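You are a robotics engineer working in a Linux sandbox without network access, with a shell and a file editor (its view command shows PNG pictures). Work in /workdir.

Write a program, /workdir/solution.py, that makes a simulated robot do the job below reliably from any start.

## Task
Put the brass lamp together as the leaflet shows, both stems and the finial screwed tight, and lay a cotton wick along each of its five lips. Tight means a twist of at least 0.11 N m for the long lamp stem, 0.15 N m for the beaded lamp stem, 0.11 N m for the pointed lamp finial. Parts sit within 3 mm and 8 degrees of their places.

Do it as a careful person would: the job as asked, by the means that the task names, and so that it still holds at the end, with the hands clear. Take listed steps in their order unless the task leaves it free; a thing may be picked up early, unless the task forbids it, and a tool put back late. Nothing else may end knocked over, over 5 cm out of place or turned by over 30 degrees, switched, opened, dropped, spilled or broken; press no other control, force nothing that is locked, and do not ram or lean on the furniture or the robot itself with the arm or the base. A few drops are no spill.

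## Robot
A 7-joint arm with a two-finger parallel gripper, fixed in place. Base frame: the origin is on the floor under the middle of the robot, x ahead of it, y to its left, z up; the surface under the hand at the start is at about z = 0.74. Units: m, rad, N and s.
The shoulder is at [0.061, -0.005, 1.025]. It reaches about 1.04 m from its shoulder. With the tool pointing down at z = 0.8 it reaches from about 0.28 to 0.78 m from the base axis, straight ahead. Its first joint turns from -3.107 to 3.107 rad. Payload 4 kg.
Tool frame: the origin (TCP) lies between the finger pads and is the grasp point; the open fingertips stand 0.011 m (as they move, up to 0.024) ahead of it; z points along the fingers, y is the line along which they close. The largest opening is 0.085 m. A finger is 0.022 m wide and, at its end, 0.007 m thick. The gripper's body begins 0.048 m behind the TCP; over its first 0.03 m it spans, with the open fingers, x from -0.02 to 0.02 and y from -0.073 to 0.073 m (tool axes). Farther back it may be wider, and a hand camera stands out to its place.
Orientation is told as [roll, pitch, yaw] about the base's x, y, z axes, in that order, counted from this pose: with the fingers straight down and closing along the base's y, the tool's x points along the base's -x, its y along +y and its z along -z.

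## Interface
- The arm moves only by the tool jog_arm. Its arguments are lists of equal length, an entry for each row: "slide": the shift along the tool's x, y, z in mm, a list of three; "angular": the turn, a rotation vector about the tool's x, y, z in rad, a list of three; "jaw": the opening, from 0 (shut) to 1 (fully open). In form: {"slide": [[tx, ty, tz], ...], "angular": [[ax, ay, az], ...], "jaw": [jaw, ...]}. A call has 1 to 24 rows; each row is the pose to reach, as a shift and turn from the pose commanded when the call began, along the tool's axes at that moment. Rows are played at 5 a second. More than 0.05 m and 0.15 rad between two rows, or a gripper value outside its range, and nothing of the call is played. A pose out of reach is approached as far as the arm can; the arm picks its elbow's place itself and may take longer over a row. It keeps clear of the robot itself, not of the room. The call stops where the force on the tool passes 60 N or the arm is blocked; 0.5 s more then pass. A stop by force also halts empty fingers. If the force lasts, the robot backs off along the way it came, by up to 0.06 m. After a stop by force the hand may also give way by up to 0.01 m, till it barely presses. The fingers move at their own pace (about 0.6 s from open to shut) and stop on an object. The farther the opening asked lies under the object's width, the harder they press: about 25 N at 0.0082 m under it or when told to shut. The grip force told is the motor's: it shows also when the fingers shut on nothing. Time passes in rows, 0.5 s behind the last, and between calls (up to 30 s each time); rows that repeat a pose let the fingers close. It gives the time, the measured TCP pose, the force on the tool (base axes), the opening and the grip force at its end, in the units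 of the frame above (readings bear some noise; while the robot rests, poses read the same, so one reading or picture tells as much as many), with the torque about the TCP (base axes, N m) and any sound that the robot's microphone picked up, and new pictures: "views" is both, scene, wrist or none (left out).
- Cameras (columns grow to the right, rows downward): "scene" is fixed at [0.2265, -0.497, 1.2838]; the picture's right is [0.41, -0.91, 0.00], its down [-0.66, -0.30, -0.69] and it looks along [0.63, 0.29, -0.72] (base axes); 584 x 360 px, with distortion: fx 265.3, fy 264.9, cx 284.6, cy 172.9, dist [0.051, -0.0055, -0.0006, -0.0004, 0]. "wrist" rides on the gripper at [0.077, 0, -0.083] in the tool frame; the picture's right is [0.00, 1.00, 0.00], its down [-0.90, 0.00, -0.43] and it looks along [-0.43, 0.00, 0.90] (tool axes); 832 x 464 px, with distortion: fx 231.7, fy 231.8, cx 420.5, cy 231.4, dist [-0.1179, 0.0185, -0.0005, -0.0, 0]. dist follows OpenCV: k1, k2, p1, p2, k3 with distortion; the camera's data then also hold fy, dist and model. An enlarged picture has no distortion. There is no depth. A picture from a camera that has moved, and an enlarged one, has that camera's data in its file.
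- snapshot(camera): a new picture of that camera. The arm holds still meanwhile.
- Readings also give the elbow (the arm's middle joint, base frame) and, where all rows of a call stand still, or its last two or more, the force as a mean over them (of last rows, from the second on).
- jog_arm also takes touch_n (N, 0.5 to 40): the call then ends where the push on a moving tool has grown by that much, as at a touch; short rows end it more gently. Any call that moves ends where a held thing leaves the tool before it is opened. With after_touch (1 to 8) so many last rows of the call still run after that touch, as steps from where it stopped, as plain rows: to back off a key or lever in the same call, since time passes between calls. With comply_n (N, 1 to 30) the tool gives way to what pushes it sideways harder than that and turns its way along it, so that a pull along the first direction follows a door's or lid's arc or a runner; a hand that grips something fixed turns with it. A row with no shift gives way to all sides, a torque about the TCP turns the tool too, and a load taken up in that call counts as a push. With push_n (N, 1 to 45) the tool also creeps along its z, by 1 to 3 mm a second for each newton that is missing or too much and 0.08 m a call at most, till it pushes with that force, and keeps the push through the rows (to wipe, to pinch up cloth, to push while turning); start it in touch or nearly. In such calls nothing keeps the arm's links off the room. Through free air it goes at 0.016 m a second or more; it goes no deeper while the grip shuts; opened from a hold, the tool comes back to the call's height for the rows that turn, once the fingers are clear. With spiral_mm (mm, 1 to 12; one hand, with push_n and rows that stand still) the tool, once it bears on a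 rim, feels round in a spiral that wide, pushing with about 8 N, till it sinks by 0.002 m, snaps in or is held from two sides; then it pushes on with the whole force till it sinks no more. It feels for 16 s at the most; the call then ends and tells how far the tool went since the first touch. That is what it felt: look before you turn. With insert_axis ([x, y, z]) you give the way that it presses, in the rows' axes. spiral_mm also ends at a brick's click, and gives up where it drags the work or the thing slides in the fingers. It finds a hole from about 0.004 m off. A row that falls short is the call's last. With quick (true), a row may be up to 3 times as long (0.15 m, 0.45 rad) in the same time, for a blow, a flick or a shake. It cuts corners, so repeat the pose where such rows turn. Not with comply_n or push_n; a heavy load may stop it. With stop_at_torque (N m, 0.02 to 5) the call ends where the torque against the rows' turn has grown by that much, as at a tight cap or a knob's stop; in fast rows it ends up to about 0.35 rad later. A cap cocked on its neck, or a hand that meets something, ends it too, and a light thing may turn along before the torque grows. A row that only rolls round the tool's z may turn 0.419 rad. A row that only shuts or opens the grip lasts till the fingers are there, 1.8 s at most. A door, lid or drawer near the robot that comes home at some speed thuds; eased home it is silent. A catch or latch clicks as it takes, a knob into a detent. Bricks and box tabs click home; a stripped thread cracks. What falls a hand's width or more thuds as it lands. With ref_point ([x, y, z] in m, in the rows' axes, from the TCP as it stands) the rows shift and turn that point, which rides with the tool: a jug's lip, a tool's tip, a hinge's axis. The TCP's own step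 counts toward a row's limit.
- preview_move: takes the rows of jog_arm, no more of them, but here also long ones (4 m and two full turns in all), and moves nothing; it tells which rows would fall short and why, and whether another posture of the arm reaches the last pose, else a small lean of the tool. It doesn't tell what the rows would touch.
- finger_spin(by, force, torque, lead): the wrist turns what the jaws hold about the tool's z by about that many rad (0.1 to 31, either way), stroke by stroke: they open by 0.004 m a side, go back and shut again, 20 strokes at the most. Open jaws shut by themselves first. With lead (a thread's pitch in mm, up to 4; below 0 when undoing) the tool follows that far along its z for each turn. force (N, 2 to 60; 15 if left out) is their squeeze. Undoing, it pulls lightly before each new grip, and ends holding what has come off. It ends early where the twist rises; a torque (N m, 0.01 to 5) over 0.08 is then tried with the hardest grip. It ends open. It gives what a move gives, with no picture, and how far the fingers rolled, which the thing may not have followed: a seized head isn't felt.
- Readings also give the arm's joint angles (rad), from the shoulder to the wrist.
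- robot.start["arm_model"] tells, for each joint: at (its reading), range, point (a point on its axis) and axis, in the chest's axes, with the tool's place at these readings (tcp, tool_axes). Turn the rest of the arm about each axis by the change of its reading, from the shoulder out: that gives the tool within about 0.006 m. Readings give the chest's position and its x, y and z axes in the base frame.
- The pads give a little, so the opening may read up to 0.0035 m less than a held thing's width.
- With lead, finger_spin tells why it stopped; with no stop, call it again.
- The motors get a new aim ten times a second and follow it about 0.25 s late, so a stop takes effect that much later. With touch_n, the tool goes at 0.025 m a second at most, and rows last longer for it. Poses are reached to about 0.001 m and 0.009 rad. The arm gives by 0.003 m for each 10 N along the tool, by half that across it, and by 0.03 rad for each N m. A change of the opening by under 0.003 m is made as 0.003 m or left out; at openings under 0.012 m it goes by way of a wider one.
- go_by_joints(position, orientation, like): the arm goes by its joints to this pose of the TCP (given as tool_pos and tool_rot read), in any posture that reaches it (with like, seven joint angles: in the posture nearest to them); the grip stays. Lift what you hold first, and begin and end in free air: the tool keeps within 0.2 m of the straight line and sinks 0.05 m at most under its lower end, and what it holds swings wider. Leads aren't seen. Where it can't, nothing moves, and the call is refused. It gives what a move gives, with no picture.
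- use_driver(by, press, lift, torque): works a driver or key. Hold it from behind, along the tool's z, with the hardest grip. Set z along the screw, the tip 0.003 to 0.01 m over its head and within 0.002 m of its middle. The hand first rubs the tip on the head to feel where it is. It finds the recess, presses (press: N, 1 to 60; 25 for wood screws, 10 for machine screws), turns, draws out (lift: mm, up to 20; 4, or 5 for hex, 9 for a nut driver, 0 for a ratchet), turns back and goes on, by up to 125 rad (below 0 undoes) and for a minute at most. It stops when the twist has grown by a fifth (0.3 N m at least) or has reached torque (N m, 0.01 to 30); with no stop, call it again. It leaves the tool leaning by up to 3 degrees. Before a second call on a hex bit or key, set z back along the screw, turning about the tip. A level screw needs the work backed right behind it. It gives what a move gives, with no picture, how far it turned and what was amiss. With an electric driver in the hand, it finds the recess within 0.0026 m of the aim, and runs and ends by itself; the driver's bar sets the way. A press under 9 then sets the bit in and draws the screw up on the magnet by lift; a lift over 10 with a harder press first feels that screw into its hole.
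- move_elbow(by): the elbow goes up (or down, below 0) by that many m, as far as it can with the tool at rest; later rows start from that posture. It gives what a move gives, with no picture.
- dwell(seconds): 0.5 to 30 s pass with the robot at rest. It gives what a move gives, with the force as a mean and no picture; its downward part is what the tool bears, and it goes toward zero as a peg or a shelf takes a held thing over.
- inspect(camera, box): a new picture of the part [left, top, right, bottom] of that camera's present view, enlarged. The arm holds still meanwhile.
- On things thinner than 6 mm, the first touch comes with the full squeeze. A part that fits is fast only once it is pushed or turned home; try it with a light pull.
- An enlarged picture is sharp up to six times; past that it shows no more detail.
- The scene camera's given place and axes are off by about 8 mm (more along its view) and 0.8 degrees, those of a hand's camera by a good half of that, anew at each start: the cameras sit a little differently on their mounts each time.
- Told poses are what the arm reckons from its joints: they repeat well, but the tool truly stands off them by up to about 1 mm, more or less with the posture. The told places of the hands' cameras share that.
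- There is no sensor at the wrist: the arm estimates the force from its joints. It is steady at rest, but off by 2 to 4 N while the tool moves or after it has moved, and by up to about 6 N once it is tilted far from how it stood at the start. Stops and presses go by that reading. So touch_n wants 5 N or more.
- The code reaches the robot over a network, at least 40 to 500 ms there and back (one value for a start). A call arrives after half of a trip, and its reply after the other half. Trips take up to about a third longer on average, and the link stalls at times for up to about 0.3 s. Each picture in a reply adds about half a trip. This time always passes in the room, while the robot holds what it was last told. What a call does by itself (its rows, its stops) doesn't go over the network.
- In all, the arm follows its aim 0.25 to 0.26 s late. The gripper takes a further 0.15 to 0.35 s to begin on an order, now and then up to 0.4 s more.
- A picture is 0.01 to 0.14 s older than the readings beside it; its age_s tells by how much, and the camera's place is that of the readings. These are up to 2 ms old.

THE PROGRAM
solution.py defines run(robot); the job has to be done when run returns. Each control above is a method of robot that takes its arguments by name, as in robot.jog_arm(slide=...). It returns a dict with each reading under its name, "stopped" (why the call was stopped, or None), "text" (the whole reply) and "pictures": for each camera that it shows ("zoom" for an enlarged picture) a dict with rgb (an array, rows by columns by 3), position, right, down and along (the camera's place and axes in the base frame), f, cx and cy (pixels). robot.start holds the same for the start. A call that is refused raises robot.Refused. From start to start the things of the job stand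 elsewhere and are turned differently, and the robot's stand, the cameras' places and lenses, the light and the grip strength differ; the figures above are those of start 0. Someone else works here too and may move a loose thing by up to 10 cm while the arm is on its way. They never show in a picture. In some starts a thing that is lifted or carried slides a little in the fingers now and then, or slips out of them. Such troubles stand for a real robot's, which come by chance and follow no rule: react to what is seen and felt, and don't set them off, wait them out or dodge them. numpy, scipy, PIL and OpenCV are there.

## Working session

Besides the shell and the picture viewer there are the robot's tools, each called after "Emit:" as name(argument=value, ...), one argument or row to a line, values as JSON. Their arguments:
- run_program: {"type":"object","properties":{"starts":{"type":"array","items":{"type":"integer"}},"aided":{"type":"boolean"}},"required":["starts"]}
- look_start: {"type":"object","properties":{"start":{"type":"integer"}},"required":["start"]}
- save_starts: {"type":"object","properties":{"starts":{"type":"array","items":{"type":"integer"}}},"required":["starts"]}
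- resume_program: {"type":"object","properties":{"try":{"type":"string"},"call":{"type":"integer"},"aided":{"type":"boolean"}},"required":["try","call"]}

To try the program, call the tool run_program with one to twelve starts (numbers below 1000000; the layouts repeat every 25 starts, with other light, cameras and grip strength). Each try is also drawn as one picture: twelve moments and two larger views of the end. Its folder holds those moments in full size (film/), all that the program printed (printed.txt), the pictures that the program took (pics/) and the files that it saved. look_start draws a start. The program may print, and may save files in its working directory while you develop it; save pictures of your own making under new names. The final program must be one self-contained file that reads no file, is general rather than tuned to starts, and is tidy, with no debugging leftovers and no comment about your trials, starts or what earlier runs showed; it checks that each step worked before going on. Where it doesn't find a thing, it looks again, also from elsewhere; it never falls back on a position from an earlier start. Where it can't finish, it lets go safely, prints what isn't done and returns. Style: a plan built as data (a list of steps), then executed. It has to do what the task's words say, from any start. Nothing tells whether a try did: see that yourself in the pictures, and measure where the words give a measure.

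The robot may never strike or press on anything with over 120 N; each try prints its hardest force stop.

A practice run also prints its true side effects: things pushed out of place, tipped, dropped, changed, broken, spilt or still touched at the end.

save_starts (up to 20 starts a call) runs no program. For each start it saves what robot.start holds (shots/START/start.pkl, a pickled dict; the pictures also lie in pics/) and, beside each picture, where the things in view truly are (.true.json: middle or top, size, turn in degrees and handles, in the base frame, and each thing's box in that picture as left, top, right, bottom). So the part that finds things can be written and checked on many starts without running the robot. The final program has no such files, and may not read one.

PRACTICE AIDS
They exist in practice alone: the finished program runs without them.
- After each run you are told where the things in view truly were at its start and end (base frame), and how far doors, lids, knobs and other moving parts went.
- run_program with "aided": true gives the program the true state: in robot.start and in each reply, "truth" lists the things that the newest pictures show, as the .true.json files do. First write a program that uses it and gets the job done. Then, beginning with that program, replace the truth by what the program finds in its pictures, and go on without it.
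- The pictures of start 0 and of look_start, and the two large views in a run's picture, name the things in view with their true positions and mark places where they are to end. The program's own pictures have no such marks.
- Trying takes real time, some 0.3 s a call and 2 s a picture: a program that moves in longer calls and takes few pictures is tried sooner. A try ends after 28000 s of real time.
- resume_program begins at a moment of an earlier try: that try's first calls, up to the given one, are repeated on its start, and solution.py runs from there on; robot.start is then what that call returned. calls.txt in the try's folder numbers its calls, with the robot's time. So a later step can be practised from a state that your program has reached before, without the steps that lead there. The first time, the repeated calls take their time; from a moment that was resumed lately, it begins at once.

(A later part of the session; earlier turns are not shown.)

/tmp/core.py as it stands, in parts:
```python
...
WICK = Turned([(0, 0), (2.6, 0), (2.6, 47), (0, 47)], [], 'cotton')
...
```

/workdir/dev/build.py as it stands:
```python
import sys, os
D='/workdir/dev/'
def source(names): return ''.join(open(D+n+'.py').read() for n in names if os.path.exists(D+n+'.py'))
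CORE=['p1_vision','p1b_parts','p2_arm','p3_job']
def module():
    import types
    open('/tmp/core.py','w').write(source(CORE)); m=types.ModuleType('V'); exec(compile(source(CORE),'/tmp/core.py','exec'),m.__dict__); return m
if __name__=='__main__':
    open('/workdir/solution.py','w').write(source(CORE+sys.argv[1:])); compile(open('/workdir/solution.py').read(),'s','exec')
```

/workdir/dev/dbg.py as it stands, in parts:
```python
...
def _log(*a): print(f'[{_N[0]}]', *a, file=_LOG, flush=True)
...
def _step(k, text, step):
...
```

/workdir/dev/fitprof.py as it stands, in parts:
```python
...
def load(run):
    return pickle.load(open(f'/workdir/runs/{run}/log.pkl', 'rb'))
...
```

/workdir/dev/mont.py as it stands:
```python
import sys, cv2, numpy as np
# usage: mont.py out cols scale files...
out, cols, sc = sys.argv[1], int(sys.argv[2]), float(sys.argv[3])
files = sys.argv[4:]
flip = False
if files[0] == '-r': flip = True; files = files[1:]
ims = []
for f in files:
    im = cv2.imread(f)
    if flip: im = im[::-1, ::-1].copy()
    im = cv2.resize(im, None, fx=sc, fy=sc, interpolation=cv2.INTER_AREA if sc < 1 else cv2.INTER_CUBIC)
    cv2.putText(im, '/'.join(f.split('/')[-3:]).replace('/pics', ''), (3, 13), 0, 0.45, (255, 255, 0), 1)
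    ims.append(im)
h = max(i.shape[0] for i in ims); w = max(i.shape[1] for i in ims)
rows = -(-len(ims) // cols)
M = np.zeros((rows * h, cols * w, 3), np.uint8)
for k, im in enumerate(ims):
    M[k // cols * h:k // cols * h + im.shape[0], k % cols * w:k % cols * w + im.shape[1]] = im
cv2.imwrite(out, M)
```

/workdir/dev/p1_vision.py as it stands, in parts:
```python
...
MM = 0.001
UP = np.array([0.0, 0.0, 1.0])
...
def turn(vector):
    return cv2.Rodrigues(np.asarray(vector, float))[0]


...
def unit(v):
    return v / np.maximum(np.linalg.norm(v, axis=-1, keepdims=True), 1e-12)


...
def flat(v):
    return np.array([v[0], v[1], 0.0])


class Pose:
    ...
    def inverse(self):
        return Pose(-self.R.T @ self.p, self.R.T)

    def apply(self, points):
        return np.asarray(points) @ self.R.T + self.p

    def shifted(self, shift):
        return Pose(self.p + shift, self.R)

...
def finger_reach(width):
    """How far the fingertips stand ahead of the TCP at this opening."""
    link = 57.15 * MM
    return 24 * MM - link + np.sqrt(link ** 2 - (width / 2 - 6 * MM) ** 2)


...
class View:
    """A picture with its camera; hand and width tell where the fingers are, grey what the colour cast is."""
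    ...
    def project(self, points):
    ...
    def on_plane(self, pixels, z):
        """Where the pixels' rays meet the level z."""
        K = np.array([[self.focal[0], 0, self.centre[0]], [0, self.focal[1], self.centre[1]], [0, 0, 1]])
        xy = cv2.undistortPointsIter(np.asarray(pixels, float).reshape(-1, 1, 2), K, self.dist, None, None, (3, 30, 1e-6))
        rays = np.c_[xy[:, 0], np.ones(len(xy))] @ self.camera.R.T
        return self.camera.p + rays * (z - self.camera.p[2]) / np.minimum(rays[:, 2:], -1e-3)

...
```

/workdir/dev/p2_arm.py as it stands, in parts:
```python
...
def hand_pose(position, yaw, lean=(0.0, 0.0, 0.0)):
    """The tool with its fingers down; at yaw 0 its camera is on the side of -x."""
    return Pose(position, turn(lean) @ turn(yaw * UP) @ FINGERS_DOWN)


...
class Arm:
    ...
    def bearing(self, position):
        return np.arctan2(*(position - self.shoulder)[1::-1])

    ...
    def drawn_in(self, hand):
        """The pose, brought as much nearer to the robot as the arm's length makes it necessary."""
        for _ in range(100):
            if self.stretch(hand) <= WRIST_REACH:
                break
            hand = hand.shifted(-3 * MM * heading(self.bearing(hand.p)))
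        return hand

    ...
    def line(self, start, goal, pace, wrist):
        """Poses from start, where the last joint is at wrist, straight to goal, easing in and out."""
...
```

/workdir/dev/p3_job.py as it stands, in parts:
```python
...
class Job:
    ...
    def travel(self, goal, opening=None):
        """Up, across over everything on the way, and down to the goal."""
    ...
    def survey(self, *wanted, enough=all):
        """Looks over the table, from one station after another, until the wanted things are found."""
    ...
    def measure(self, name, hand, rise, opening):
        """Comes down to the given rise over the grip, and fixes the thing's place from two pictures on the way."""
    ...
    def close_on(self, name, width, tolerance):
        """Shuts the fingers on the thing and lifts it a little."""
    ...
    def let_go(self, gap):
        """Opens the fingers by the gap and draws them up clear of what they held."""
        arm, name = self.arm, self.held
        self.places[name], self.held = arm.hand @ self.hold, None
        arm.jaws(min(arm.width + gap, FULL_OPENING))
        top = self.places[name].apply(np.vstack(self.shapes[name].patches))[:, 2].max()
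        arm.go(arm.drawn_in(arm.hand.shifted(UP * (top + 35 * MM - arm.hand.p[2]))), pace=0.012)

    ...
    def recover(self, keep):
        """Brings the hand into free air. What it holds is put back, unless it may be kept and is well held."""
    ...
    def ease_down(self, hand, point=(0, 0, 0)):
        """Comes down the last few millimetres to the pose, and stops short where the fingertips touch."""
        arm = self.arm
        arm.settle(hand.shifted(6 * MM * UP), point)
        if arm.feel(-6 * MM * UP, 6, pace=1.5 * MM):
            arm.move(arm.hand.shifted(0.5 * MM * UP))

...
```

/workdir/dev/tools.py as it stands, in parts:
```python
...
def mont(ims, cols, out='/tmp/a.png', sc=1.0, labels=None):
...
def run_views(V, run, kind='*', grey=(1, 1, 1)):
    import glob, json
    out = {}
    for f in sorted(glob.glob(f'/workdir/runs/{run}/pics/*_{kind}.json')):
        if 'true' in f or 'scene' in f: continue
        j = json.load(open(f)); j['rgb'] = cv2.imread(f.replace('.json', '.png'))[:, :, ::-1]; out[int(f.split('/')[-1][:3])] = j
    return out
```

```bash
cd /workdir; rm -f dev/resume.py; for r in 024_start6 024_start7 024_start8 024_start9 024_start10 024_start11; do echo "--- $r"; grep -E "INHAND cotton|SLID cotton|jaws 0.0 -> [3-7]\.|left the tool \{" runs/$r/dbg.txt | sed -E 's/ +/ /g' | cut -c1-140; done
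```

```text
--- 024_start6
[229] jaws 0.0 -> 5.6 [ 696.2 -391.4 784.8]
[230] INHAND cotton wick [-8.6 -0.8 28.08] tilt 0 by [0. 0. 0.] z 815 dt 0.0
[252] jaws 0.0 -> 5.6 [ 740.6 -388.8 785.4]
[253] INHAND cotton wick [-7.09 -0.66 30.86] tilt 0 by [0. 0. 0.] z 816 dt 0.0
[254] SLID cotton wick [ -59.88 -163.59 114.55] tilt 11 by [ -52.79 -162.94 83.7 ] z 1084 dt 2.2
[268] jaws 0.0 -> 5.6 [ 650.9 -394.3 784.3]
[269] INHAND cotton wick [-8.07 0.03 24.71] tilt 12 by [0. 0. 0.] z 814 dt 0.0
[290] jaws 0.0 -> 5.6 [ 603.1 -416.5 783.5]
[291] INHAND cotton wick [-9.92 0.42 24.31] tilt 7 by [0. 0. 0.] z 813 dt 0.0
[314] jaws 0.0 -> 5.6 [ 557.8 -391.4 784.7]
[315] INHAND cotton wick [-7.43 0.52 25.69] tilt 6 by [0. 0. 0.] z 815 dt 0.0
[342] jaws 0.0 -> 5.6 [ 643. -266. 775.]
[343] INHAND cotton wick [-7.66 0.57 26.33] tilt 1 by [0. 0. 0.] z 805 dt 0.0
[344] SLID cotton wick [ -13.02 -103.81 -4.4 ] tilt 11 by [ -5.36 -104.38 -30.73] z 945 dt 2.1
[365] jaws 0.0 -> 5.3 [ 632.2 -257.7 774.7]
[366] INHAND cotton wick [-7.62 -0.41 26.06] tilt 21 by [0. 0. 0.] z 804 dt 0.0
--- 024_start7
[228] jaws 0.0 -> 5.4 [ 652.1 -214.7 783.3]
[229] INHAND cotton wick [-7.69 -0.57 24.02] tilt 1 by [0. 0. 0.] z 812 dt 0.0
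[245] jaws 0.0 -> 5.4 [ 605.2 -215. 783. ]
[246] INHAND cotton wick [-8.23 0.37 24.33] tilt 0 by [0. 0. 0.] z 813 dt 0.0
[247] SLID cotton wick [ 29.6 -8.27 216.51] tilt 180 by [ 37.83 -8.64 192.18] z 978 dt 2.2
[257] jaws 0.0 -> 5.4 [ 559.4 -216.2 783.8]
[258] INHAND cotton wick [-9.3 0.57 25.46] tilt 2 by [0. 0. 0.] z 814 dt 0.0
[274] jaws 0.0 -> 5.4 [ 513.5 -215. 783.3]
[275] INHAND cotton wick [-8.84 -0.49 24.75] tilt 1 by [0. 0. 0.] z 813 dt 0.0
[299] jaws 0.0 -> 5.1 [ 693.1 -190. 783.6]
[300] INHAND cotton wick [-9.09 0.67 24.87] tilt 4 by [0. 0. 0.] z 814 dt 0.0
[328] jaws 0.0 -> 5.4 [ 613.6 -219.9 782.4]
[329] INHAND cotton wick [-8.22 -0.29 24.01] tilt 179 by [0. 0. 0.] z 812 dt 0.0
--- 024_start8
[240] jaws 0.0 -> 5.6 [ 700.9 -341.7 783.4]
[241] INHAND cotton wick [-7.07 0.95 23.69] tilt 8 by [0. 0. 0.] z 813 dt 0.0
[265] jaws 0.0 -> 5.6 [ 653. -363.5 783.6]
[266] INHAND cotton wick [-8.35 -0.89 23.44] tilt 3 by [0. 0. 0.] z 814 dt 0.0
[285] jaws 0.0 -> 5.6 [ 608. -365.7 783.8]
[286] INHAND cotton wick [-9.03 -1.3 24.97] tilt 1 by [0. 0. 0.] z 814 dt 0.0
[306] jaws 0.0 -> 5.3 [ 742.5 -341.4 784.1]
[307] INHAND cotton wick [-7.86 0.9 25.16] tilt 2 by [0. 0. 0.] z 813 dt 0.0
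[311] SLID cotton wick [-9. -0.39 23.59] tilt 34 by [-1.14 -1.29 -1.56] z 990 dt 9.4
[316] SLID cotton wick [-10.04 -0.89 30.35] tilt 130 by [-1.04 -0.5 6.76] z 982 dt 19.0
[327] jaws 0.0 -> 5.6 [ 562.5 -366.1 783.2]
[328] INHAND cotton wick [-9.13 -1.25 24.66] tilt 5 by [0. 0. 0.] z 813 dt 0.0
[332] SLID cotton wick [-8.89 -1.15 18.77] tilt 35 by [ 0.24 0.1 -5.89] z 988 dt 8.9
--- 024_start9
[262] jaws 0.0 -> 5.6 [ 646.9 -365.3 783.2]
[263] INHAND cotton wick [-8.91 -0.4 23.12] tilt 4 by [0. 0. 0.] z 813 dt 0.0
[264] SLID cotton wick [ 28.51 8.81 168.78] tilt 0 by [ 37.43 9.21 145.66] z 931 dt 2.1
[274] jaws 0.0 -> 5.6 [ 601.5 -366.5 783.2]
[275] INHAND cotton wick [-8.35 -0.5 24.95] tilt 6 by [0. 0. 0.] z 812 dt 0.0
[294] jaws 0.0 -> 5.6 [ 555.4 -366.7 783.4]
[295] INHAND cotton wick [-8.11 -0.74 24.74] tilt 5 by [0. 0. 0.] z 813 dt 0.0
[314] jaws 0.0 -> 5.3 [ 689.4 -364.3 783.4]
[315] INHAND cotton wick [-8.65 -0.44 24.04] tilt 3 by [0. 0. 0.] z 813 dt 0.0
[316] SLID cotton wick [ 18.11 37.56 175.32] tilt 179 by [ 26.76 38. 151.28] z 940 dt 2.2
[326] jaws 0.0 -> 5.6 [ 509.3 -366.6 783.6]
[327] INHAND cotton wick [-7.51 -0.3 24.92] tilt 7 by [0. 0. 0.] z 813 dt 0.0
[328] SLID cotton wick [ 17.5 -17.33 188.2 ] tilt 0 by [ 25.01 -17.03 163.28] z 948 dt 2.1
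[348] jaws 0.0 -> 4.8 [ 674.5 -337.2 782.5]
[349] INHAND cotton wick [-7.35 0.29 22.26] tilt 98 by [0. 0. 0.] z 813 dt 0.0
[371] jaws 0.0 -> 5.3 [ 644.4 -332.1 782.6]
[372] INHAND cotton wick [-8.29 0.35 23. ] tilt 147 by [0. 0. 0.] z 813 dt 0.0
[392] jaws 0.0 -> 5.6 [ 526.9 -365.5 783.8]
[393] INHAND cotton wick [-8.01 -0.66 25.48] tilt 5 by [0. 0. 0.] z 814 dt 0.0
--- 024_start10
[245] jaws 0.0 -> 5.7 [ 651.5 -364.2 782.3]
[246] INHAND cotton wick [-8.96 -0.18 22.72] tilt 3 by [0. 0. 0.] z 812 dt 0.0
[266] jaws 0.0 -> 5.7 [ 605.5 -367.5 782.7]
[267] INHAND cotton wick [-8.31 -0.92 24.38] tilt 1 by [0. 0. 0.] z 813 dt 0.0
[287] jaws 0.0 -> 5.7 [ 558.9 -370.4 783.5]
[288] INHAND cotton wick [-9.38 -0.94 25.14] tilt 3 by [0. 0. 0.] z 813 dt 0.0
[314] jaws 0.0 -> 5.7 [ 516.3 -358.3 779.5]
[315] INHAND cotton wick [-0.57 0.53 19.63] tilt 0 by [0. 0. 0.] z 809 dt 0.0
[333] jaws 0.0 -> 4.8 [ 696.3 -341.3 783.7]
[334] INHAND cotton wick [-7.64 1.14 25.23] tilt 4 by [0. 0. 0.] z 813 dt 0.0
--- 024_start11
[245] jaws 0.0 -> 5.6 [ 701.4 -290.4 783.9]
[246] INHAND cotton wick [-8.92 -0.07 25.53] tilt 4 by [0. 0. 0.] z 814 dt 0.0
[247] SLID cotton wick [ 2.82 -21.17 332.79] tilt 0 by [ 11.73 -21.1 307.26] z 1083 dt 2.3
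[258] jaws 0.0 -> 5.2 [ 655.2 -315.8 785.6]
[259] INHAND cotton wick [-7.93 0.31 26.05] tilt 1 by [0. 0. 0.] z 815 dt 0.0
[260] SLID cotton wick [ 45.3 -30.49 330.04] tilt 117 by [ 53.23 -30.8 303.98] z 1084 dt 2.3
[274] jaws 0.0 -> 5.2 [ 743. -289.8 784.8]
[275] INHAND cotton wick [-8.62 0.15 26.57] tilt 2 by [0. 0. 0.] z 814 dt 0.0
[295] jaws 0.0 -> 5.2 [ 609.4 -315.7 785.3]
[296] INHAND cotton wick [-7.9 0.29 25.92] tilt 1 by [0. 0. 0.] z 815 dt 0.0
[314] jaws 0.0 -> 5.6 [ 563.6 -315.1 784.7]
[315] INHAND cotton wick [-8.14 0.39 25.15] tilt 4 by [0. 0. 0.] z 814 dt 0.0
[339] jaws 0.0 -> 5.6 [ 637.6 -203.7 774.3]
[340] INHAND cotton wick [-8.55 0.31 25.35] tilt 3 by [0. 0. 0.] z 804 dt 0.0
[343] SLID cotton wick [-9.53 1.02 21.11] tilt 41 by [-0.98 0.71 -4.24] z 989 dt 7.0
[360] jaws 0.0 -> 3.6 [ 600.9 -152.6 776.8]
[361] INHAND cotton wick [-5.83 1.1 41.65] tilt 117 by [0. 0. 0.] z 791 dt 0.0
[377] jaws 0.0 -> 4.8 [ 601. -152.1 775. ]
[378] INHAND cotton wick [-8.11 0.49 25.53] tilt 90 by [0. 0. 0.] z 805 dt 0.0
```

```bash
cd /workdir; for r in runs/0{17,18,19,20,21,22,24}_*; do [ -f $r/dbg.txt ] || continue; echo "$(basename $r): wickpicks $(grep -c 'INHAND cotton' $r/dbg.txt) wickSLID $(grep -c 'SLID cotton' $r/dbg.txt) partpicks $(grep INHAND $r/dbg.txt | grep -vc cotton) partSLID $(grep SLID $r/dbg.txt | grep -vc cotton) left $(grep -c 'STOP.*left the' $r/dbg.txt) moved $(grep -c MOVED $r/dbg.txt) wicks $(grep -cE '\] wick [0-9]' $r/dbg.txt)"; done; grep -h -E "STOP.*left the" runs/0{17,18,19,20,21,22}_*/dbg.txt | cut -c1-200
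```

```text
019_start10: wickpicks 0 wickSLID 0 partpicks 0 partSLID 0 left 0 moved 0 wicks 0
020_start0: wickpicks 0 wickSLID 0 partpicks 0 partSLID 0 left 0 moved 0 wicks 5
020_start1: wickpicks 0 wickSLID 0 partpicks 0 partSLID 0 left 0 moved 0 wicks 0
020_start10: wickpicks 0 wickSLID 0 partpicks 0 partSLID 0 left 0 moved 0 wicks 0
020_start2: wickpicks 0 wickSLID 0 partpicks 0 partSLID 0 left 0 moved 0 wicks 5
021_start1: wickpicks 5 wickSLID 5 partpicks 6 partSLID 0 left 0 moved 0 wicks 5
021_start3: wickpicks 5 wickSLID 5 partpicks 6 partSLID 0 left 0 moved 0 wicks 5
021_start4: wickpicks 0 wickSLID 0 partpicks 2 partSLID 2 left 1 moved 0 wicks 0
021_start5: wickpicks 0 wickSLID 0 partpicks 1 partSLID 1 left 0 moved 0 wicks 0
021_start6: wickpicks 0 wickSLID 0 partpicks 4 partSLID 0 left 0 moved 1 wicks 0
021_start7: wickpicks 0 wickSLID 0 partpicks 5 partSLID 0 left 0 moved 0 wicks 0
022_start4: wickpicks 6 wickSLID 1 partpicks 6 partSLID 0 left 1 moved 1 wicks 5
022_start5: wickpicks 5 wickSLID 1 partpicks 10 partSLID 3 left 2 moved 0 wicks 5
024_start10: wickpicks 5 wickSLID 0 partpicks 6 partSLID 0 left 0 moved 0 wicks 5
024_start11: wickpicks 8 wickSLID 3 partpicks 6 partSLID 0 left 3 moved 0 wicks 5
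024_start6: wickpicks 7 wickSLID 2 partpicks 6 partSLID 0 left 2 moved 0 wicks 5
024_start7: wickpicks 6 wickSLID 1 partpicks 6 partSLID 0 left 1 moved 0 wicks 5
024_start8: wickpicks 5 wickSLID 3 partpicks 6 partSLID 0 left 1 moved 0 wicks 4
024_start9: wickpicks 8 wickSLID 3 partpicks 6 partSLID 1 left 3 moved 0 wicks 5
[87] jog_arm STOP stopped in row 6: the held thing left the tool; the commanded pose is  {'t': 251.9, 'tool_pos': [0.5616, 0.4377, 0.7968], 'wrist_force': [1.4, -0.1, -2.6], 'width': 0.0464} 
[284] jog_arm STOP stopped in row 4: the held thing left the tool; the commanded pose is  {'t': 900.7, 'tool_pos': [0.6522, -0.1412, 0.9309], 'wrist_force': [1.7, 0.4, -2.3], 'width': 0.0} 
[189] jog_arm STOP stopped in row 6: the held thing left the tool; the commanded pose is  {'t': 542.1, 'tool_pos': [0.5808, -0.1256, 0.8069], 'wrist_force': [0.4, -1.1, 0.3], 'width': 0.0} 
[221] jog_arm STOP stopped in row 16: the held thing left the tool; the commanded pose is {'t': 594.9, 'tool_pos': [0.5809, -0.1257, 0.8177], 'wrist_force': [-1.0, -0.9, 1.0], 'width': 0.0} grep: runs/017_*/dbg.txt: No such file or directory
grep: runs/018_*/dbg.txt: No such file or directory
```

```bash
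cd /workdir; ls runs/024_start9 | head -30; ls runs/024_start9/pics | tail -5; sed -n 258,268p runs/024_start9/calls.txt | cut -c1-250; ls shots; python3 - <<'E'
import json,glob
f=sorted(glob.glob('/workdir/shots/0/pics/*wrist.true.json')+glob.glob('/workdir/shots/0/pics/*scene.true.json'))
for t in json.load(open(f[0])): print(t)
E
```

```text
calls.txt
d005_identify.jpg
d006_identify.jpg
d007_identify.jpg
d008_identify.jpg
d009_identify.jpg
d010_identify.jpg
d011_identify.jpg
d015_identify.jpg
d018_identify.jpg
d021_sight.jpg
d023_sight.jpg
d025_sight.jpg
d027_sight.jpg
d029_sight.jpg
d031_sight.jpg
d033_sight.jpg
d035_sight.jpg
d037_sight.jpg
d039_sight.jpg
d041_sight.jpg
d043_measure.jpg
d043_sight.jpg
d050_check_hold.jpg
d052_check_hold.jpg
d053_sight_lamp.jpg
d055_check_hold.jpg
d062_check_hold.jpg
d066_on_stud.jpg
d066_sight_lamp.jpg
428_zoom.png
437_zoom.json
437_zoom.png
449_zoom.json
449_zoom.png
258 738.6 s jog_arm
259 740.0 s jog_arm
260 741.3 s jog_arm
261 743.1 s jog_arm
262 744.9 s jog_arm
263 747.0 s jog_arm
264 748.4 s jog_arm
265 749.8 s jog_arm
266 752.1 s jog_arm
267 755.6 s jog_arm
268 755.6 s inspect
0
1
10
11
2
3
4
5
6
7
8
9
time_s
things
```

```bash
cd /workdir; ls runs/024_start9/d2[5-9]*; python3 dev/mont.py /tmp/a.png 2 0.8 $(ls runs/024_start9/d2[5-9]*sight.jpg | head -2) $(ls runs/024_start9/d*check_wick.jpg | tail -2); python3 - <<'E'
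import json,glob
f=sorted(glob.glob('/workdir/shots/9/pics/*scene.true.json'))
for t in json.load(open(f[0]))['things']: print({k:v for k,v in t.items() if k!='box'})
E
```

```text
runs/024_start9/d250_identify.jpg
runs/024_start9/d251_identify.jpg
runs/024_start9/d254_sight.jpg
runs/024_start9/d256_measure.jpg
runs/024_start9/d256_sight.jpg
runs/024_start9/d268_sight.jpg
runs/024_start9/d270_measure.jpg
runs/024_start9/d270_sight.jpg
runs/024_start9/d278_sight_lamp.jpg
runs/024_start9/d286_check_wick.jpg
runs/024_start9/d289_sight.jpg
runs/024_start9/d291_measure.jpg
runs/024_start9/d291_sight.jpg
runs/024_start9/d297_sight_lamp.jpg
{'name': 'lamp foot', 'centre': [0.521, -0.056, 0.765], 'size': [0.128, 0.128, 0.05], 'yaw': 100.0, 'tilt': 0, 'foot_top_z': [0.74, 0.789]}
{'name': 'lamp ring', 'centre': [0.542, 0.205, 0.752], 'size': [0.057, 0.057, 0.016], 'yaw': 95.0, 'tilt': 0, 'foot_top_z': [0.744, 0.76]}
{'name': 'round drip dish', 'centre': [0.498, -0.268, 0.757], 'size': [0.08, 0.078, 0.018], 'yaw': 111.0, 'tilt': 0, 'foot_top_z': [0.748, 0.766]}
{'name': 'star oil bowl', 'centre': [0.66, -0.226, 0.761], 'size': [0.119, 0.113, 0.026], 'yaw': -90.0, 'tilt': 0, 'foot_top_z': [0.748, 0.774]}
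{'name': 'cotton wick', 'centre': [0.509, -0.355, 0.76], 'size': [0.047, 0.006, 0.005], 'yaw': -90.0, 'tilt': 0, 'foot_top_z': [0.758, 0.763]}
{'name': 'long lamp stem', 'centre': [0.671, 0.106, 0.79], 'size': [0.034, 0.034, 0.092], 'yaw': 95.0, 'tilt': 0, 'foot_top_z': [0.744, 0.835]}
{'name': 'beaded lamp stem', 'centre': [0.661, 0.215, 0.798], 'size': [0.03, 0.03, 0.108], 'yaw': 95.0, 'tilt': 0, 'foot_top_z': [0.744, 0.851]}
{'name': 'pointed lamp finial', 'centre': [0.551, 0.095, 0.777], 'size': [0.027, 0.027, 0.066], 'yaw': 95.0, 'tilt': 0, 'foot_top_z': [0.744, 0.81]}
```

View /tmp/a.png

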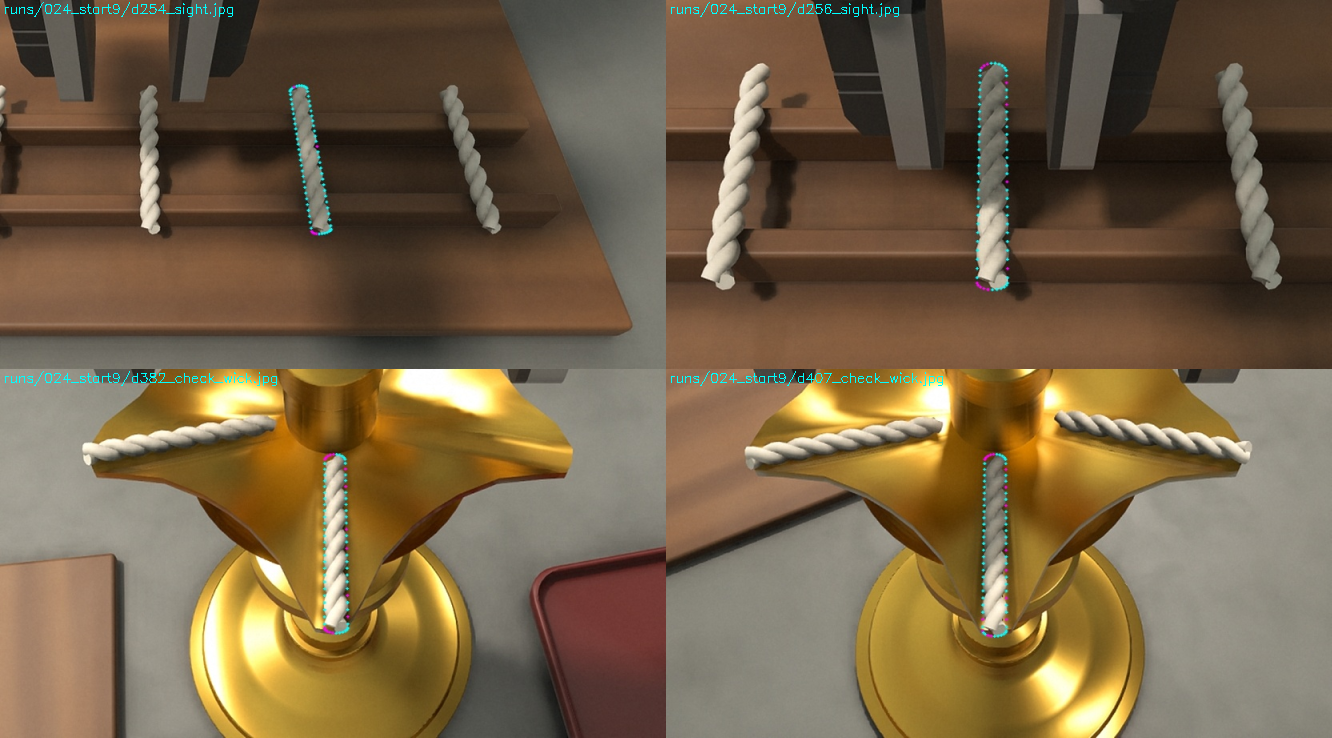

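```bash
cd /workdir; cat dev/tools.py | head -40; ls runs/024_start9/pics | tr '\n' ' ' | cut -c1-1500; sed -n 250,262p runs/024_start9/calls.txt
```

```text
import sys, pickle; sys.path.insert(0, '/workdir/dev')
import numpy as np, cv2
np.set_printoptions(suppress=True, precision=3, linewidth=170)
def hand_of(r, V):
    return V.Pose(r['tool_pos'], V.Rotation.from_euler('xyz', r['tool_rot']).as_matrix() @ V.FINGERS_DOWN)
def draw(V, view, items, crop=None, screens=()):
    im = view.rgb.copy()
    if crop:
        c = view.project(items[0][1].apply([0, 0, items[0][0].height / 2])); s = crop[1]
        M = np.array([[s, 0, crop[0] / 2 - s * c[0]], [0, s, crop[0] / 2 - s * c[1]]]); im = cv2.warpAffine(im, M, (crop[0], crop[0]), flags=cv2.INTER_CUBIC)
    else: M = np.array([[1., 0, 0], [0, 1, 0]])
    for shape, pose in items:
        p, px, n = V.outline(view, shape, pose, screens)
        if not len(p): continue
        d, w = view.edges(px, n, 2.0)
        for q, dd, ww in zip(px @ M[:, :2].T + M[:, 2], d, w):
            cv2.circle(im, (int(q[0] * 16), int(q[1] * 16)), 16, (0, 255, 255) if abs(dd) < 0.9 and ww > 0.3 else (255, 0, 255), -1, cv2.LINE_AA, 4)
    return im[::-1, ::-1].copy()
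def mont(ims, cols, out='/tmp/a.png', sc=1.0, labels=None):
    h = max(i.shape[0] for i in ims); w = max(i.shape[1] for i in ims)
    M = np.zeros((-(-len(ims) // cols) * h, cols * w, 3), np.uint8)
    for k, im in enumerate(ims):
        im = im.copy()
        if labels: cv2.putText(im, str(labels[k]), (3, 16), 0, 0.55, (0, 255, 0), 2)
        M[k // cols * h:k // cols * h + im.shape[0], k % cols * w:k % cols * w + im.shape[1]] = im
    if sc != 1: M = cv2.resize(M, None, fx=sc, fy=sc, interpolation=cv2.INTER_AREA)
    cv2.imwrite(out, M[:, :, ::-1])
def run_views(V, run, kind='*', grey=(1, 1, 1)):
    import glob, json
    out = {}
    for f in sorted(glob.glob(f'/workdir/runs/{run}/pics/*_{kind}.json')):
        if 'true' in f or 'scene' in f: continue
        j = json.load(open(f)); j['rgb'] = cv2.imread(f.replace('.json', '.png'))[:, :, ::-1]; out[int(f.split('/')[-1][:3])] = j
    return out
000_scene.json 000_scene.png 000_wrist.json 000_wrist.png 004_wrist.json 004_wrist.png 005_zoom.json 005_zoom.png 006_zoom.json 006_zoom.png 007_zoom.json 007_zoom.png 008_zoom.json 008_zoom.png 009_zoom.json 009_zoom.png 010_zoom.json 010_zoom.png 011_zoom.json 011_zoom.png 012_zoom.json 012_zoom.png 015_wrist.json 015_wrist.png 016_zoom.json 016_zoom.png 017_zoom.json 017_zoom.png 018_zoom.json 018_zoom.png 019_zoom.json 019_zoom.png 020_zoom.json 020_zoom.png 024_zoom.json 024_zoom.png 026_zoom.json 026_zoom.png 029_zoom.json 029_zoom.png 031_zoom.json 031_zoom.png 034_zoom.json 034_zoom.png 036_zoom.json 036_zoom.png 039_zoom.json 039_zoom.png 041_zoom.json 041_zoom.png 044_zoom.json 044_zoom.png 046_zoom.json 046_zoom.png 049_zoom.json 049_zoom.png 051_zoom.json 051_zoom.png 060_zoom.json 060_zoom.png 063_zoom.json 063_zoom.png 064_zoom.json 064_zoom.png 066_zoom.json 066_zoom.png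 075_zoom.json 075_zoom.png 080_zoom.json 080_zoom.png 096_zoom.json 096_zoom.png 099_zoom.json 099_zoom.png 101_zoom.json 101_zoom.png 113_zoom.json 113_zoom.png 115_zoom.json 115_zoom.png 116_zoom.json 116_zoom.png 119_zoom.json 119_zoom.png 126_zoom.json 126_zoom.png 131_zoom.json 131_zoom.png 133_zoom.json 133_zoom.png 135_zoom.json 135_zoom.png 145_zoom.json 145_zoom.png 148_zoom.json 148_zoom.png 149_zoom.json 149_zoom.png 151_zoom.json 151_zoom.png 156_zoom.json 156_zoom.png 161_zoom.json 161_zoom.png 181_zoom.json 181_zoom.png 183_zoom.json 183_zoom.png 185_zoom.json 185_zoom.png 195_zoo
250 726.5 s inspect
251 726.7 s inspect
252 731.9 s jog_arm
253 733.3 s jog_arm
254 733.3 s inspect
255 735.5 s jog_arm
256 735.6 s inspect
257 737.2 s jog_arm
258 738.6 s jog_arm
259 740.0 s jog_arm
260 741.3 s jog_arm
261 743.1 s jog_arm
262 744.9 s jog_arm
```

```bash
cd /workdir; ls runs/024_start9/pics | grep png | tr '\n' ' ' | cut -c 750-1300; cat > /tmp/rails.py <<'E'
import sys; sys.path.insert(0,'/workdir/dev')
import build, tools, numpy as np, cv2, pickle, glob, json
V=build.module()
P=tools.run_views(V,'024_start9','zoom')
st=pickle.load(open('/workdir/runs/024_start9/state8.pkl','rb')); mount=V.Pose(*st['mount'])
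ks=[k for k in P if 290<k<312]; print(ks)
ims=[]
for k in ks:
    v=V.View(P[k]); v.camera=v.told@mount
    if v.camera.p[2]>0.96: continue
    print(k, v.camera.p)
    c=v.on_plane([[416,232]],0.758)[0]
    xs=c[0]+np.arange(-300,300)*0.0001; ys=c[1]+np.arange(-350,350)*0.0001
    G=np.stack(np.meshgrid(xs,ys),-1); G=np.concatenate([G,np.full(G.shape[:2]+(1,),0.758)],-1)
    px=v.project(G).astype(np.float32); im=cv2.remap(P[k]['rgb'],px,None,cv2.INTER_CUBIC)
    im=np.clip(im*1.6,0,255).astype(np.uint8)
    for i in range(0,700,50): cv2.line(im,(0,i),(20,i),(0,255,0)); cv2.putText(im,str(i//10),(22,i+5),0,0.4,(0,255,0))
    ims.append(im)
tools.mont(ims[:2],2)
E
python3 /tmp/rails.py
```

```text
zoom.png 200_zoom.png 205_zoom.png 209_zoom.png 211_zoom.png 213_zoom.png 223_zoom.png 225_zoom.png 226_zoom.png 228_zoom.png 233_zoom.png 238_zoom.png 240_zoom.png 242_zoom.png 247_zoom.png 249_zoom.png 250_zoom.png 252_zoom.png 257_zoom.png 261_zoom.png 276_zoom.png 278_wrist.png 279_zoom.png 280_zoom.png 281_zoom.png 282_zoom.png 283_zoom.png 284_zoom.png 285_zoom.png 286_zoom.png 287_zoom.png 290_zoom.png 292_zoom.png 305_zoom.png 307_zoom.png 315_zoom.png 323_zoom.png 326_zoom.png 329_zoom.png 335_zoom.png 342_zoom.png 344_zoom.png 346_zoom
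[292, 305, 307]
292 [ 0.647 -0.449  0.888]
305 [ 0.55  -0.46   0.912]
307 [ 0.602 -0.458  0.882]
```

View /tmp/a.png

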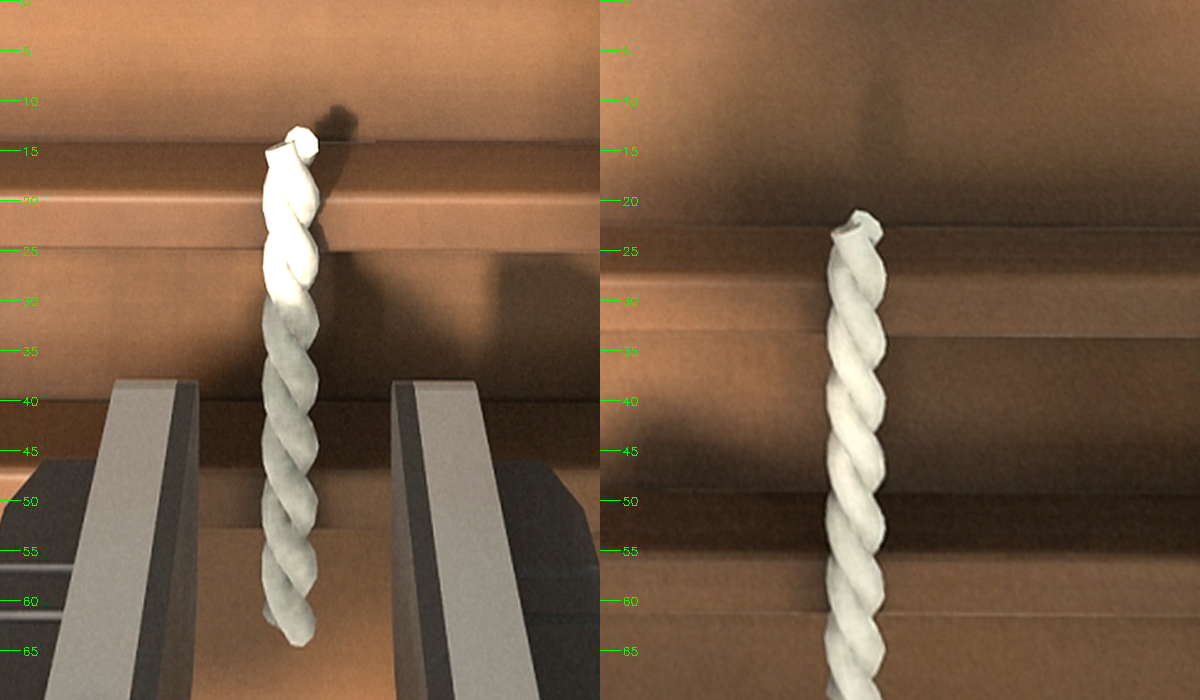

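```bash
cd /workdir; cat > dev/wicktest.py <<'E'
def _wgrip(job, name, end, pitch, at, depth):
    pose = job.places[name]; along = unit(flat(pose.axis * end))
    frame = Pose(pose.apply(WICK.middle) + pose.axis * end * at - depth * UP, np.c_[along, np.cross(along, UP), -UP])
    return frame @ Pose([0, 0, 0], turn([0, -pitch, 0])) @ Pose([-11 * MM, 0, -finger_reach(5 * MM)])
_RES = {}
def _cycle(job, k):
    arm = job.arm; kind = k % 3
    at, depth, pitch = [(19 * MM, 2.8 * MM, 0.17), (8 * MM, 5.4 * MM, 0.17), (5.5 * MM, 9 * MM, 0.5)][kind]
    loose = [n for n, s in job.shapes.items() if s is WICK]
    if not any(n in job.places for n in loose): job.survey(*loose, enough=any)
    loose = [n for n in loose if n in job.places]
    judge = job.judge(16 * MM, *loose)
    name, end = min(itertools.product(loose, (1, -1)), key=lambda c: judge(_wgrip(job, *c, pitch, at, depth)) + 100 * abs(job.places[c[0]].p[2] - job.table - 0.021))
    out = job.places[name].axis * end
    hand = lambda: _wgrip(job, name, np.sign(job.places[name].axis @ out), pitch, at, depth)
    job.measure(name, hand, 25 * MM * UP, 16 * MM); job.ease_down(hand())
    job.close_on(name, 5.5 * MM, 2.5 * MM); job.robot.snapshot(camera='wrist')
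    try:
        job.travel(arm.drawn_in(hand_pose(job.places['lamp'].p + [-0.04, 0, 0.34], arm.bearing(job.places['lamp'].p) + np.pi + 1.0)))
        job.robot.dwell(seconds=3); job.robot.snapshot(camera='wrist')
        h = job.home @ job.hold.inverse(); job.travel(h.shifted(20 * MM * UP)); job.ease_down(h.shifted(0.5 * MM * UP)); job.let_go(8 * MM); ok = 'ok'
    except Trouble as e:
        ok = 'DROP'; job.recover(False)
    _RES.setdefault(kind, []).append(ok); _log('RESULT', kind, ok, _RES)
PLAN = PLAN[:2] + [(f'c{k}', _step(2, f'c{k}', _cycle), (k,)) for k in range(15)]
ATTEMPTS = 2
E
python3 dev/build.py dbg wicktest
```

```text
(no output)
```

Emit:
run_program(
  starts=[9,11,10],
  aided=true,
)

```text
start 9: the program ran to its end; ended at 649 s after 353 calls; force stops 0; side effects: none; picture: runs/025_start9/film.png
truly, at the start (base frame, m): lamp foot middle [0.521, -0.056, 0.765], turned 100.0 degrees; lamp ring middle [0.542, 0.205, 0.752], turned 95.0 degrees; round drip dish middle [0.498, -0.268, 0.757], turned 111.0 degrees; star oil bowl middle [0.66, -0.226, 0.761], turned -90.0 degrees; cotton wick middle [0.509, -0.355, 0.76], turned -90.0 degrees; long lamp stem middle [0.671, 0.106, 0.79], turned 95.0 degrees; beaded lamp stem middle [0.661, 0.215, 0.798], turned 95.0 degrees; pointed lamp finial middle [0.551, 0.095, 0.777], turned 95.0 degrees
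truly, at the end (base frame, m): lamp foot middle [0.521, -0.056, 0.765], turned 100.0 degrees; lamp ring middle [0.542, 0.205, 0.752], turned 95.0 degrees; round drip dish middle [0.498, -0.268, 0.757], turned 111.0 degrees; star oil bowl middle [0.66, -0.226, 0.761], turned -90.0 degrees; cotton wick middle [0.509, -0.355, 0.76], turned -90.0 degrees; cotton wick middle [0.544, -0.387, 0.755], turned 64.0 degrees; cotton wick middle [0.6, -0.354, 0.761], turned -94.0 degrees; cotton wick middle [0.646, -0.354, 0.76], turned -89.0 degrees; cotton wick middle [0.693, -0.354, 0.76], turned -90.0 degrees; long lamp stem middle [0.671, 0.106, 0.79], turned 95.0 degrees; beaded lamp stem middle [0.661, 0.215, 0.798], turned 95.0 degrees; pointed lamp finial middle [0.551, 0.095, 0.777], turned 95.0 degrees; wick board middle [0.601, -0.276, 0.749], turned -90.0 degrees; lamp leaflet middle [0.867, -0.017, 0.873], turned -89.0 degrees
0 troubles;

start 11: the program ran to its end; ended at 739 s after 368 calls; force stops 0; side effects: none; picture: runs/025_start11/film.png
truly, at the start (base frame, m): lamp foot middle [0.653, 0.016, 0.765], turned -91.0 degrees; lamp ring middle [0.613, 0.294, 0.752], turned 80.0 degrees; round drip dish middle [0.572, -0.182, 0.757], turned 14.0 degrees; star oil bowl middle [0.715, -0.175, 0.761], turned -90.0 degrees; cotton wick middle [0.563, -0.303, 0.76], turned -90.0 degrees; cotton wick middle [0.609, -0.303, 0.76], turned -90.0 degrees; cotton wick middle [0.655, -0.303, 0.76], turned -90.0 degrees; cotton wick middle [0.701, -0.303, 0.76], turned -90.0 degrees; cotton wick middle [0.747, -0.303, 0.76], turned -90.0 degrees; long lamp stem middle [0.713, 0.166, 0.79], turned 80.0 degrees; beaded lamp stem middle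 [0.731, 0.274, 0.798], turned 80.0 degrees; pointed lamp finial middle [0.595, 0.186, 0.777], turned 80.0 degrees; wick board middle [0.655, -0.225, 0.749], turned -90.0 degrees
truly, at the end (base frame, m): lamp foot middle [0.653, 0.016, 0.765], turned -91.0 degrees; lamp ring middle [0.613, 0.294, 0.752], turned 80.0 degrees; round drip dish middle [0.572, -0.182, 0.757], turned 14.0 degrees; star oil bowl middle [0.715, -0.175, 0.761], turned -90.0 degrees; cotton wick middle [0.586, -0.164, 0.757], turned -21.0 degrees; cotton wick middle [0.609, -0.303, 0.76], turned -90.0 degrees; cotton wick middle [0.662, -0.303, 0.761], turned -92.0 degrees; cotton wick middle [0.702, -0.303, 0.76], turned -90.0 degrees; cotton wick middle [0.747, -0.303, 0.76], turned -90.0 degrees; long lamp stem middle [0.713, 0.166, 0.79], turned 80.0 degrees; beaded lamp stem middle [0.731, 0.274, 0.798], turned 80.0 degrees; pointed lamp finial middle [0.595, 0.186, 0.777], turned 80.0 degrees; wick board middle [0.655, -0.225, 0.749], turned -90.0 degrees; lamp leaflet middle [0.925, 0.026, 0.873], turned -90.0 degrees
0 troubles;

start 10: the program ran to its end; ended at 682 s after 362 calls; force stops 0; side effects: none; picture: runs/025_start10/film.png
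truly, at the start (base frame, m): lamp foot middle [0.584, -0.045, 0.765], turned -90.0 degrees; lamp ring middle [0.536, 0.224, 0.752], turned 86.0 degrees; round drip dish middle [0.544, -0.261, 0.757], turned -84.0 degrees; star oil bowl middle [0.661, -0.225, 0.761], turned -88.0 degrees; cotton wick middle [0.514, -0.359, 0.76], turned -88.0 degrees; cotton wick middle [0.56, -0.357, 0.76], turned -88.0 degrees; cotton wick middle [0.606, -0.355, 0.76], turned -88.0 degrees; cotton wick middle [0.652, -0.354, 0.76], turned -88.0 degrees; cotton wick middle [0.698, -0.352, 0.76], turned -88.0 degrees; long lamp stem middle [0.648, 0.106, 0.79], turned 86.0 degrees; beaded lamp stem middle [0.656, 0.216, 0.798], turned 86.0 degrees; pointed lamp finial middle [0.528, 0.114, 0.777], turned 86.0 degrees; lamp stem tray middle [0.592, 0.165, 0.746], turned -94.0 degrees; blue napkin middle [0.592, 0.419, 0.754], its own corners [[0.614, 0.45, 0.741], [0.668, 0.398, 0.742], [0.64, 0.367, 0.749], [0.5, 0.501, 0.741]], 33% lying open
truly, at the end (base frame, m): lamp foot middle [0.584, -0.045, 0.765], turned -90.0 degrees; lamp ring middle [0.536, 0.224, 0.752], turned 86.0 degrees; round drip dish middle [0.544, -0.261, 0.757], turned -84.0 degrees; star oil bowl middle [0.661, -0.225, 0.761], turned -88.0 degrees; cotton wick middle [0.514, -0.359, 0.76], turned -88.0 degrees; cotton wick middle [0.56, -0.357, 0.76], turned -88.0 degrees; cotton wick middle [0.606, -0.356, 0.76], turned -99.0 degrees; cotton wick middle [0.652, -0.354, 0.76], turned -88.0 degrees; cotton wick middle [0.698, -0.352, 0.76], turned -88.0 degrees; long lamp stem middle [0.648, 0.106, 0.79], turned 86.0 degrees; beaded lamp stem middle [0.656, 0.216, 0.798], turned 86.0 degrees; pointed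 lamp finial middle [0.528, 0.114, 0.777], turned 86.0 degrees; wick board middle [0.603, -0.277, 0.749], turned -88.0 degrees; lamp leaflet middle [0.871, -0.145, 0.873], turned -88.0 degrees
0 troubles;
```

```bash
cd /workdir; for s in 9 11 10; do grep RESULT runs/025_start$s/dbg.txt | tail -1;  grep -E "INHAND|SLID|STOP|RESULT" runs/025_start$s/dbg.txt | sed -E 's/ +/ /g; s/\{.*//; s/cotton wick//; s/by \[0. 0. 0.\]//; s/dt 0.0//' | cut -c1-100 | tr '\n' ' ' | sed -E 's/(ok|DROP) /\1\n/g'; done
```

```text
[353] RESULT 2 ok {0: ['ok', 'DROP', 'ok', 'ok', 'ok'], 1: ['ok', 'ok', 'ok', 'ok', 'ok'], 2: ['ok', 'ok', 'ok', 'ok', 'ok']}
[50] INHAND  [-8.22 -1.03 24.99] tilt 1  z 814  [61] RESULT 0 ok
 [69] INHAND  [ 1.77 0.28 22.32] tilt 26  z 812  [82] RESULT 1 ok
 [90] INHAND  [ 2.43 -0.09 19.38] tilt 2  z 808  [103] RESULT 2 ok
 [113] INHAND  [-9.11 0.35 25.46] tilt 3  z 815  [115] SLID  [ 30.79 8.37 131.57] tilt 156 by [ 39.9 8.02 106.11] z 894 dt 2.2 [115] jog_arm STOP stopped in row 4: the held thing left the tool; the commanded pose is  [117] RESULT 0 DROP
 [129] INHAND  [ 2.39 -0.24 19.47] tilt 24  z 811  [143] RESULT 1 ok
 [152] INHAND  [ 2.1 0.06 20.28] tilt 0  z 809  [162] RESULT 2 ok
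 [174] INHAND  [-8.7 -0.24 23.45] tilt 27  z 815  [185] RESULT 0 ok
 [194] INHAND  [ 2.49 -0.13 19.36] tilt 15  z 810  [205] RESULT 1 ok
 [214] INHAND  [ 2.53 -0.14 18.8 ] tilt 1  z 808  [225] RESULT 2 ok
 [236] INHAND  [-8.08 0.3 23.5 ] tilt 98  z 814  [249] RESULT 0 ok
 [258] INHAND  [ 3.21 0.02 20.35] tilt 86  z 811  [271] RESULT 1 ok
 [282] jog_arm STOP stopped in row 5: the force on the tool changed by as much as was aske  [285] INHAND  [13. 0.3 16.35] tilt 94  z 811  [296] RESULT 2 ok
 [305] INHAND  [-8.6 0.8 24.78] tilt 6  z 813  [315] RESULT 0 ok
 [324] INHAND  [ 2.18 0.29 19.31] tilt 33  z 810  [336] RESULT 1 ok
 [344] INHAND  [ 1.66 0.33 19.14] tilt 0  z 808  [353] RESULT 2 ok
 [368] RESULT 2 ok {0: ['ok', 'ok', 'ok', 'ok', 'ok'], 1: ['ok', 'ok', 'ok', 'ok', 'DROP'], 2: ['ok', 'ok', 'ok', 'ok', 'ok']}
[49] INHAND  [-7.15 -0.31 25.92] tilt 1  z 815  [61] RESULT 0 ok
 [69] INHAND  [ 2.73 0.69 20.94] tilt 4  z 812  [81] RESULT 1 ok
 [93] INHAND  [ 2.63 -0.19 18.17] tilt 117  z 808  [105] RESULT 2 ok
 [115] jog_arm STOP stopped in row 6: the force on the tool changed by as much as was aske  [118] INHAND  [ 0.82 0.14 20.89] tilt 94  z 811  [128] RESULT 0 ok
 [139] INHAND  [ 2.21 -0.49 21.34] tilt 4  z 811  [150] RESULT 1 ok
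 [161] INHAND  [ 2.06 0.06 20.16] tilt 1  z 809  [172] RESULT 2 ok
 [183] INHAND  [-8.89 -0.62 25.76] tilt 1  z 815  [197] RESULT 0 ok
 [208] INHAND  [ 3.26 0.91 21.05] tilt 9  z 811  [220] RESULT 1 ok
 [228] INHAND  [ 1.66 0.17 20.8 ] tilt 0  z 809  [242] RESULT 2 ok
 [251] INHAND  [-7.57 0.35 26.4 ] tilt 0  z 815  [264] RESULT 0 ok
 [275] INHAND  [ 2.1 0.03 22.17] tilt 15  z 812  [289] RESULT 1 ok
 [301] INHAND  [ 2.71 0.23 19.95] tilt 1  z 809  [314] RESULT 2 ok
 [325] INHAND  [-7.6 0.41 25.73] tilt 2  z 814  [336] RESULT 0 ok
 [344] INHAND  [ 2.89 0.47 20.4 ] tilt 0  z 811  [346] SLID  [ 8.72 41.82 231.6 ] tilt 49 by [ 5.82 41.35 211.2 ] z 991 dt 2.3 [346] jog_arm STOP stopped in row 16: the held thing left the tool; the commanded pose is  [348] RESULT 1 DROP
 [358] INHAND  [ 1.63 -0.27 19.63] tilt 0  z 808  [368] RESULT 2 ok
 [362] RESULT 2 ok {0: ['ok', 'ok', 'ok', 'ok', 'ok'], 1: ['ok', 'ok', 'ok', 'ok', 'ok'], 2: ['ok', 'ok', 'ok', 'ok', 'ok']}
[50] INHAND  [-8.67 -0.88 24.7 ] tilt 1  z 813  [64] RESULT 0 ok
 [72] INHAND  [ 1.78 -0.7 19.58] tilt 1  z 811  [83] RESULT 1 ok
 [93] INHAND  [ 2.72 1.34 18.12] tilt 1  z 807  [103] RESULT 2 ok
 [116] INHAND  [-9.33 0.12 24.14] tilt 2  z 813  [127] RESULT 0 ok
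 [138] INHAND  [ 1.97 -0.65 20.36] tilt 1  z 810  [150] RESULT 1 ok
 [160] INHAND  [ 2.58 0.6 17.85] tilt 0  z 808  [173] RESULT 2 ok
 [183] INHAND  [-9.38 -0.34 24.21] tilt 1  z 812  [196] RESULT 0 ok
 [206] INHAND  [ 2.08 -0.7 20.03] tilt 1  z 810  [217] RESULT 1 ok
 [226] INHAND  [ 2.64 1.08 18.6 ] tilt 1  z 808  [235] RESULT 2 ok
 [244] INHAND  [-9. -0.82 24.34] tilt 2  z 814  [257] RESULT 0 ok
 [266] INHAND  [ 1.21 -0.17 19.48] tilt 2  z 810  [281] RESULT 1 ok
 [291] INHAND  [ 3.3 1.32 17.46] tilt 1  z 807  [301] RESULT 2 ok
 [309] INHAND  [-6.77 0.53 25.52] tilt 1  z 814  [322] RESULT 0 ok
 [333] INHAND  [ 3.34 1. 19.41] tilt 3  z 811  [343] RESULT 1 ok
 [351] INHAND  [ 2.11 0.73 18.66] tilt 1  z 808  [362] RESULT 2 ok
 
```

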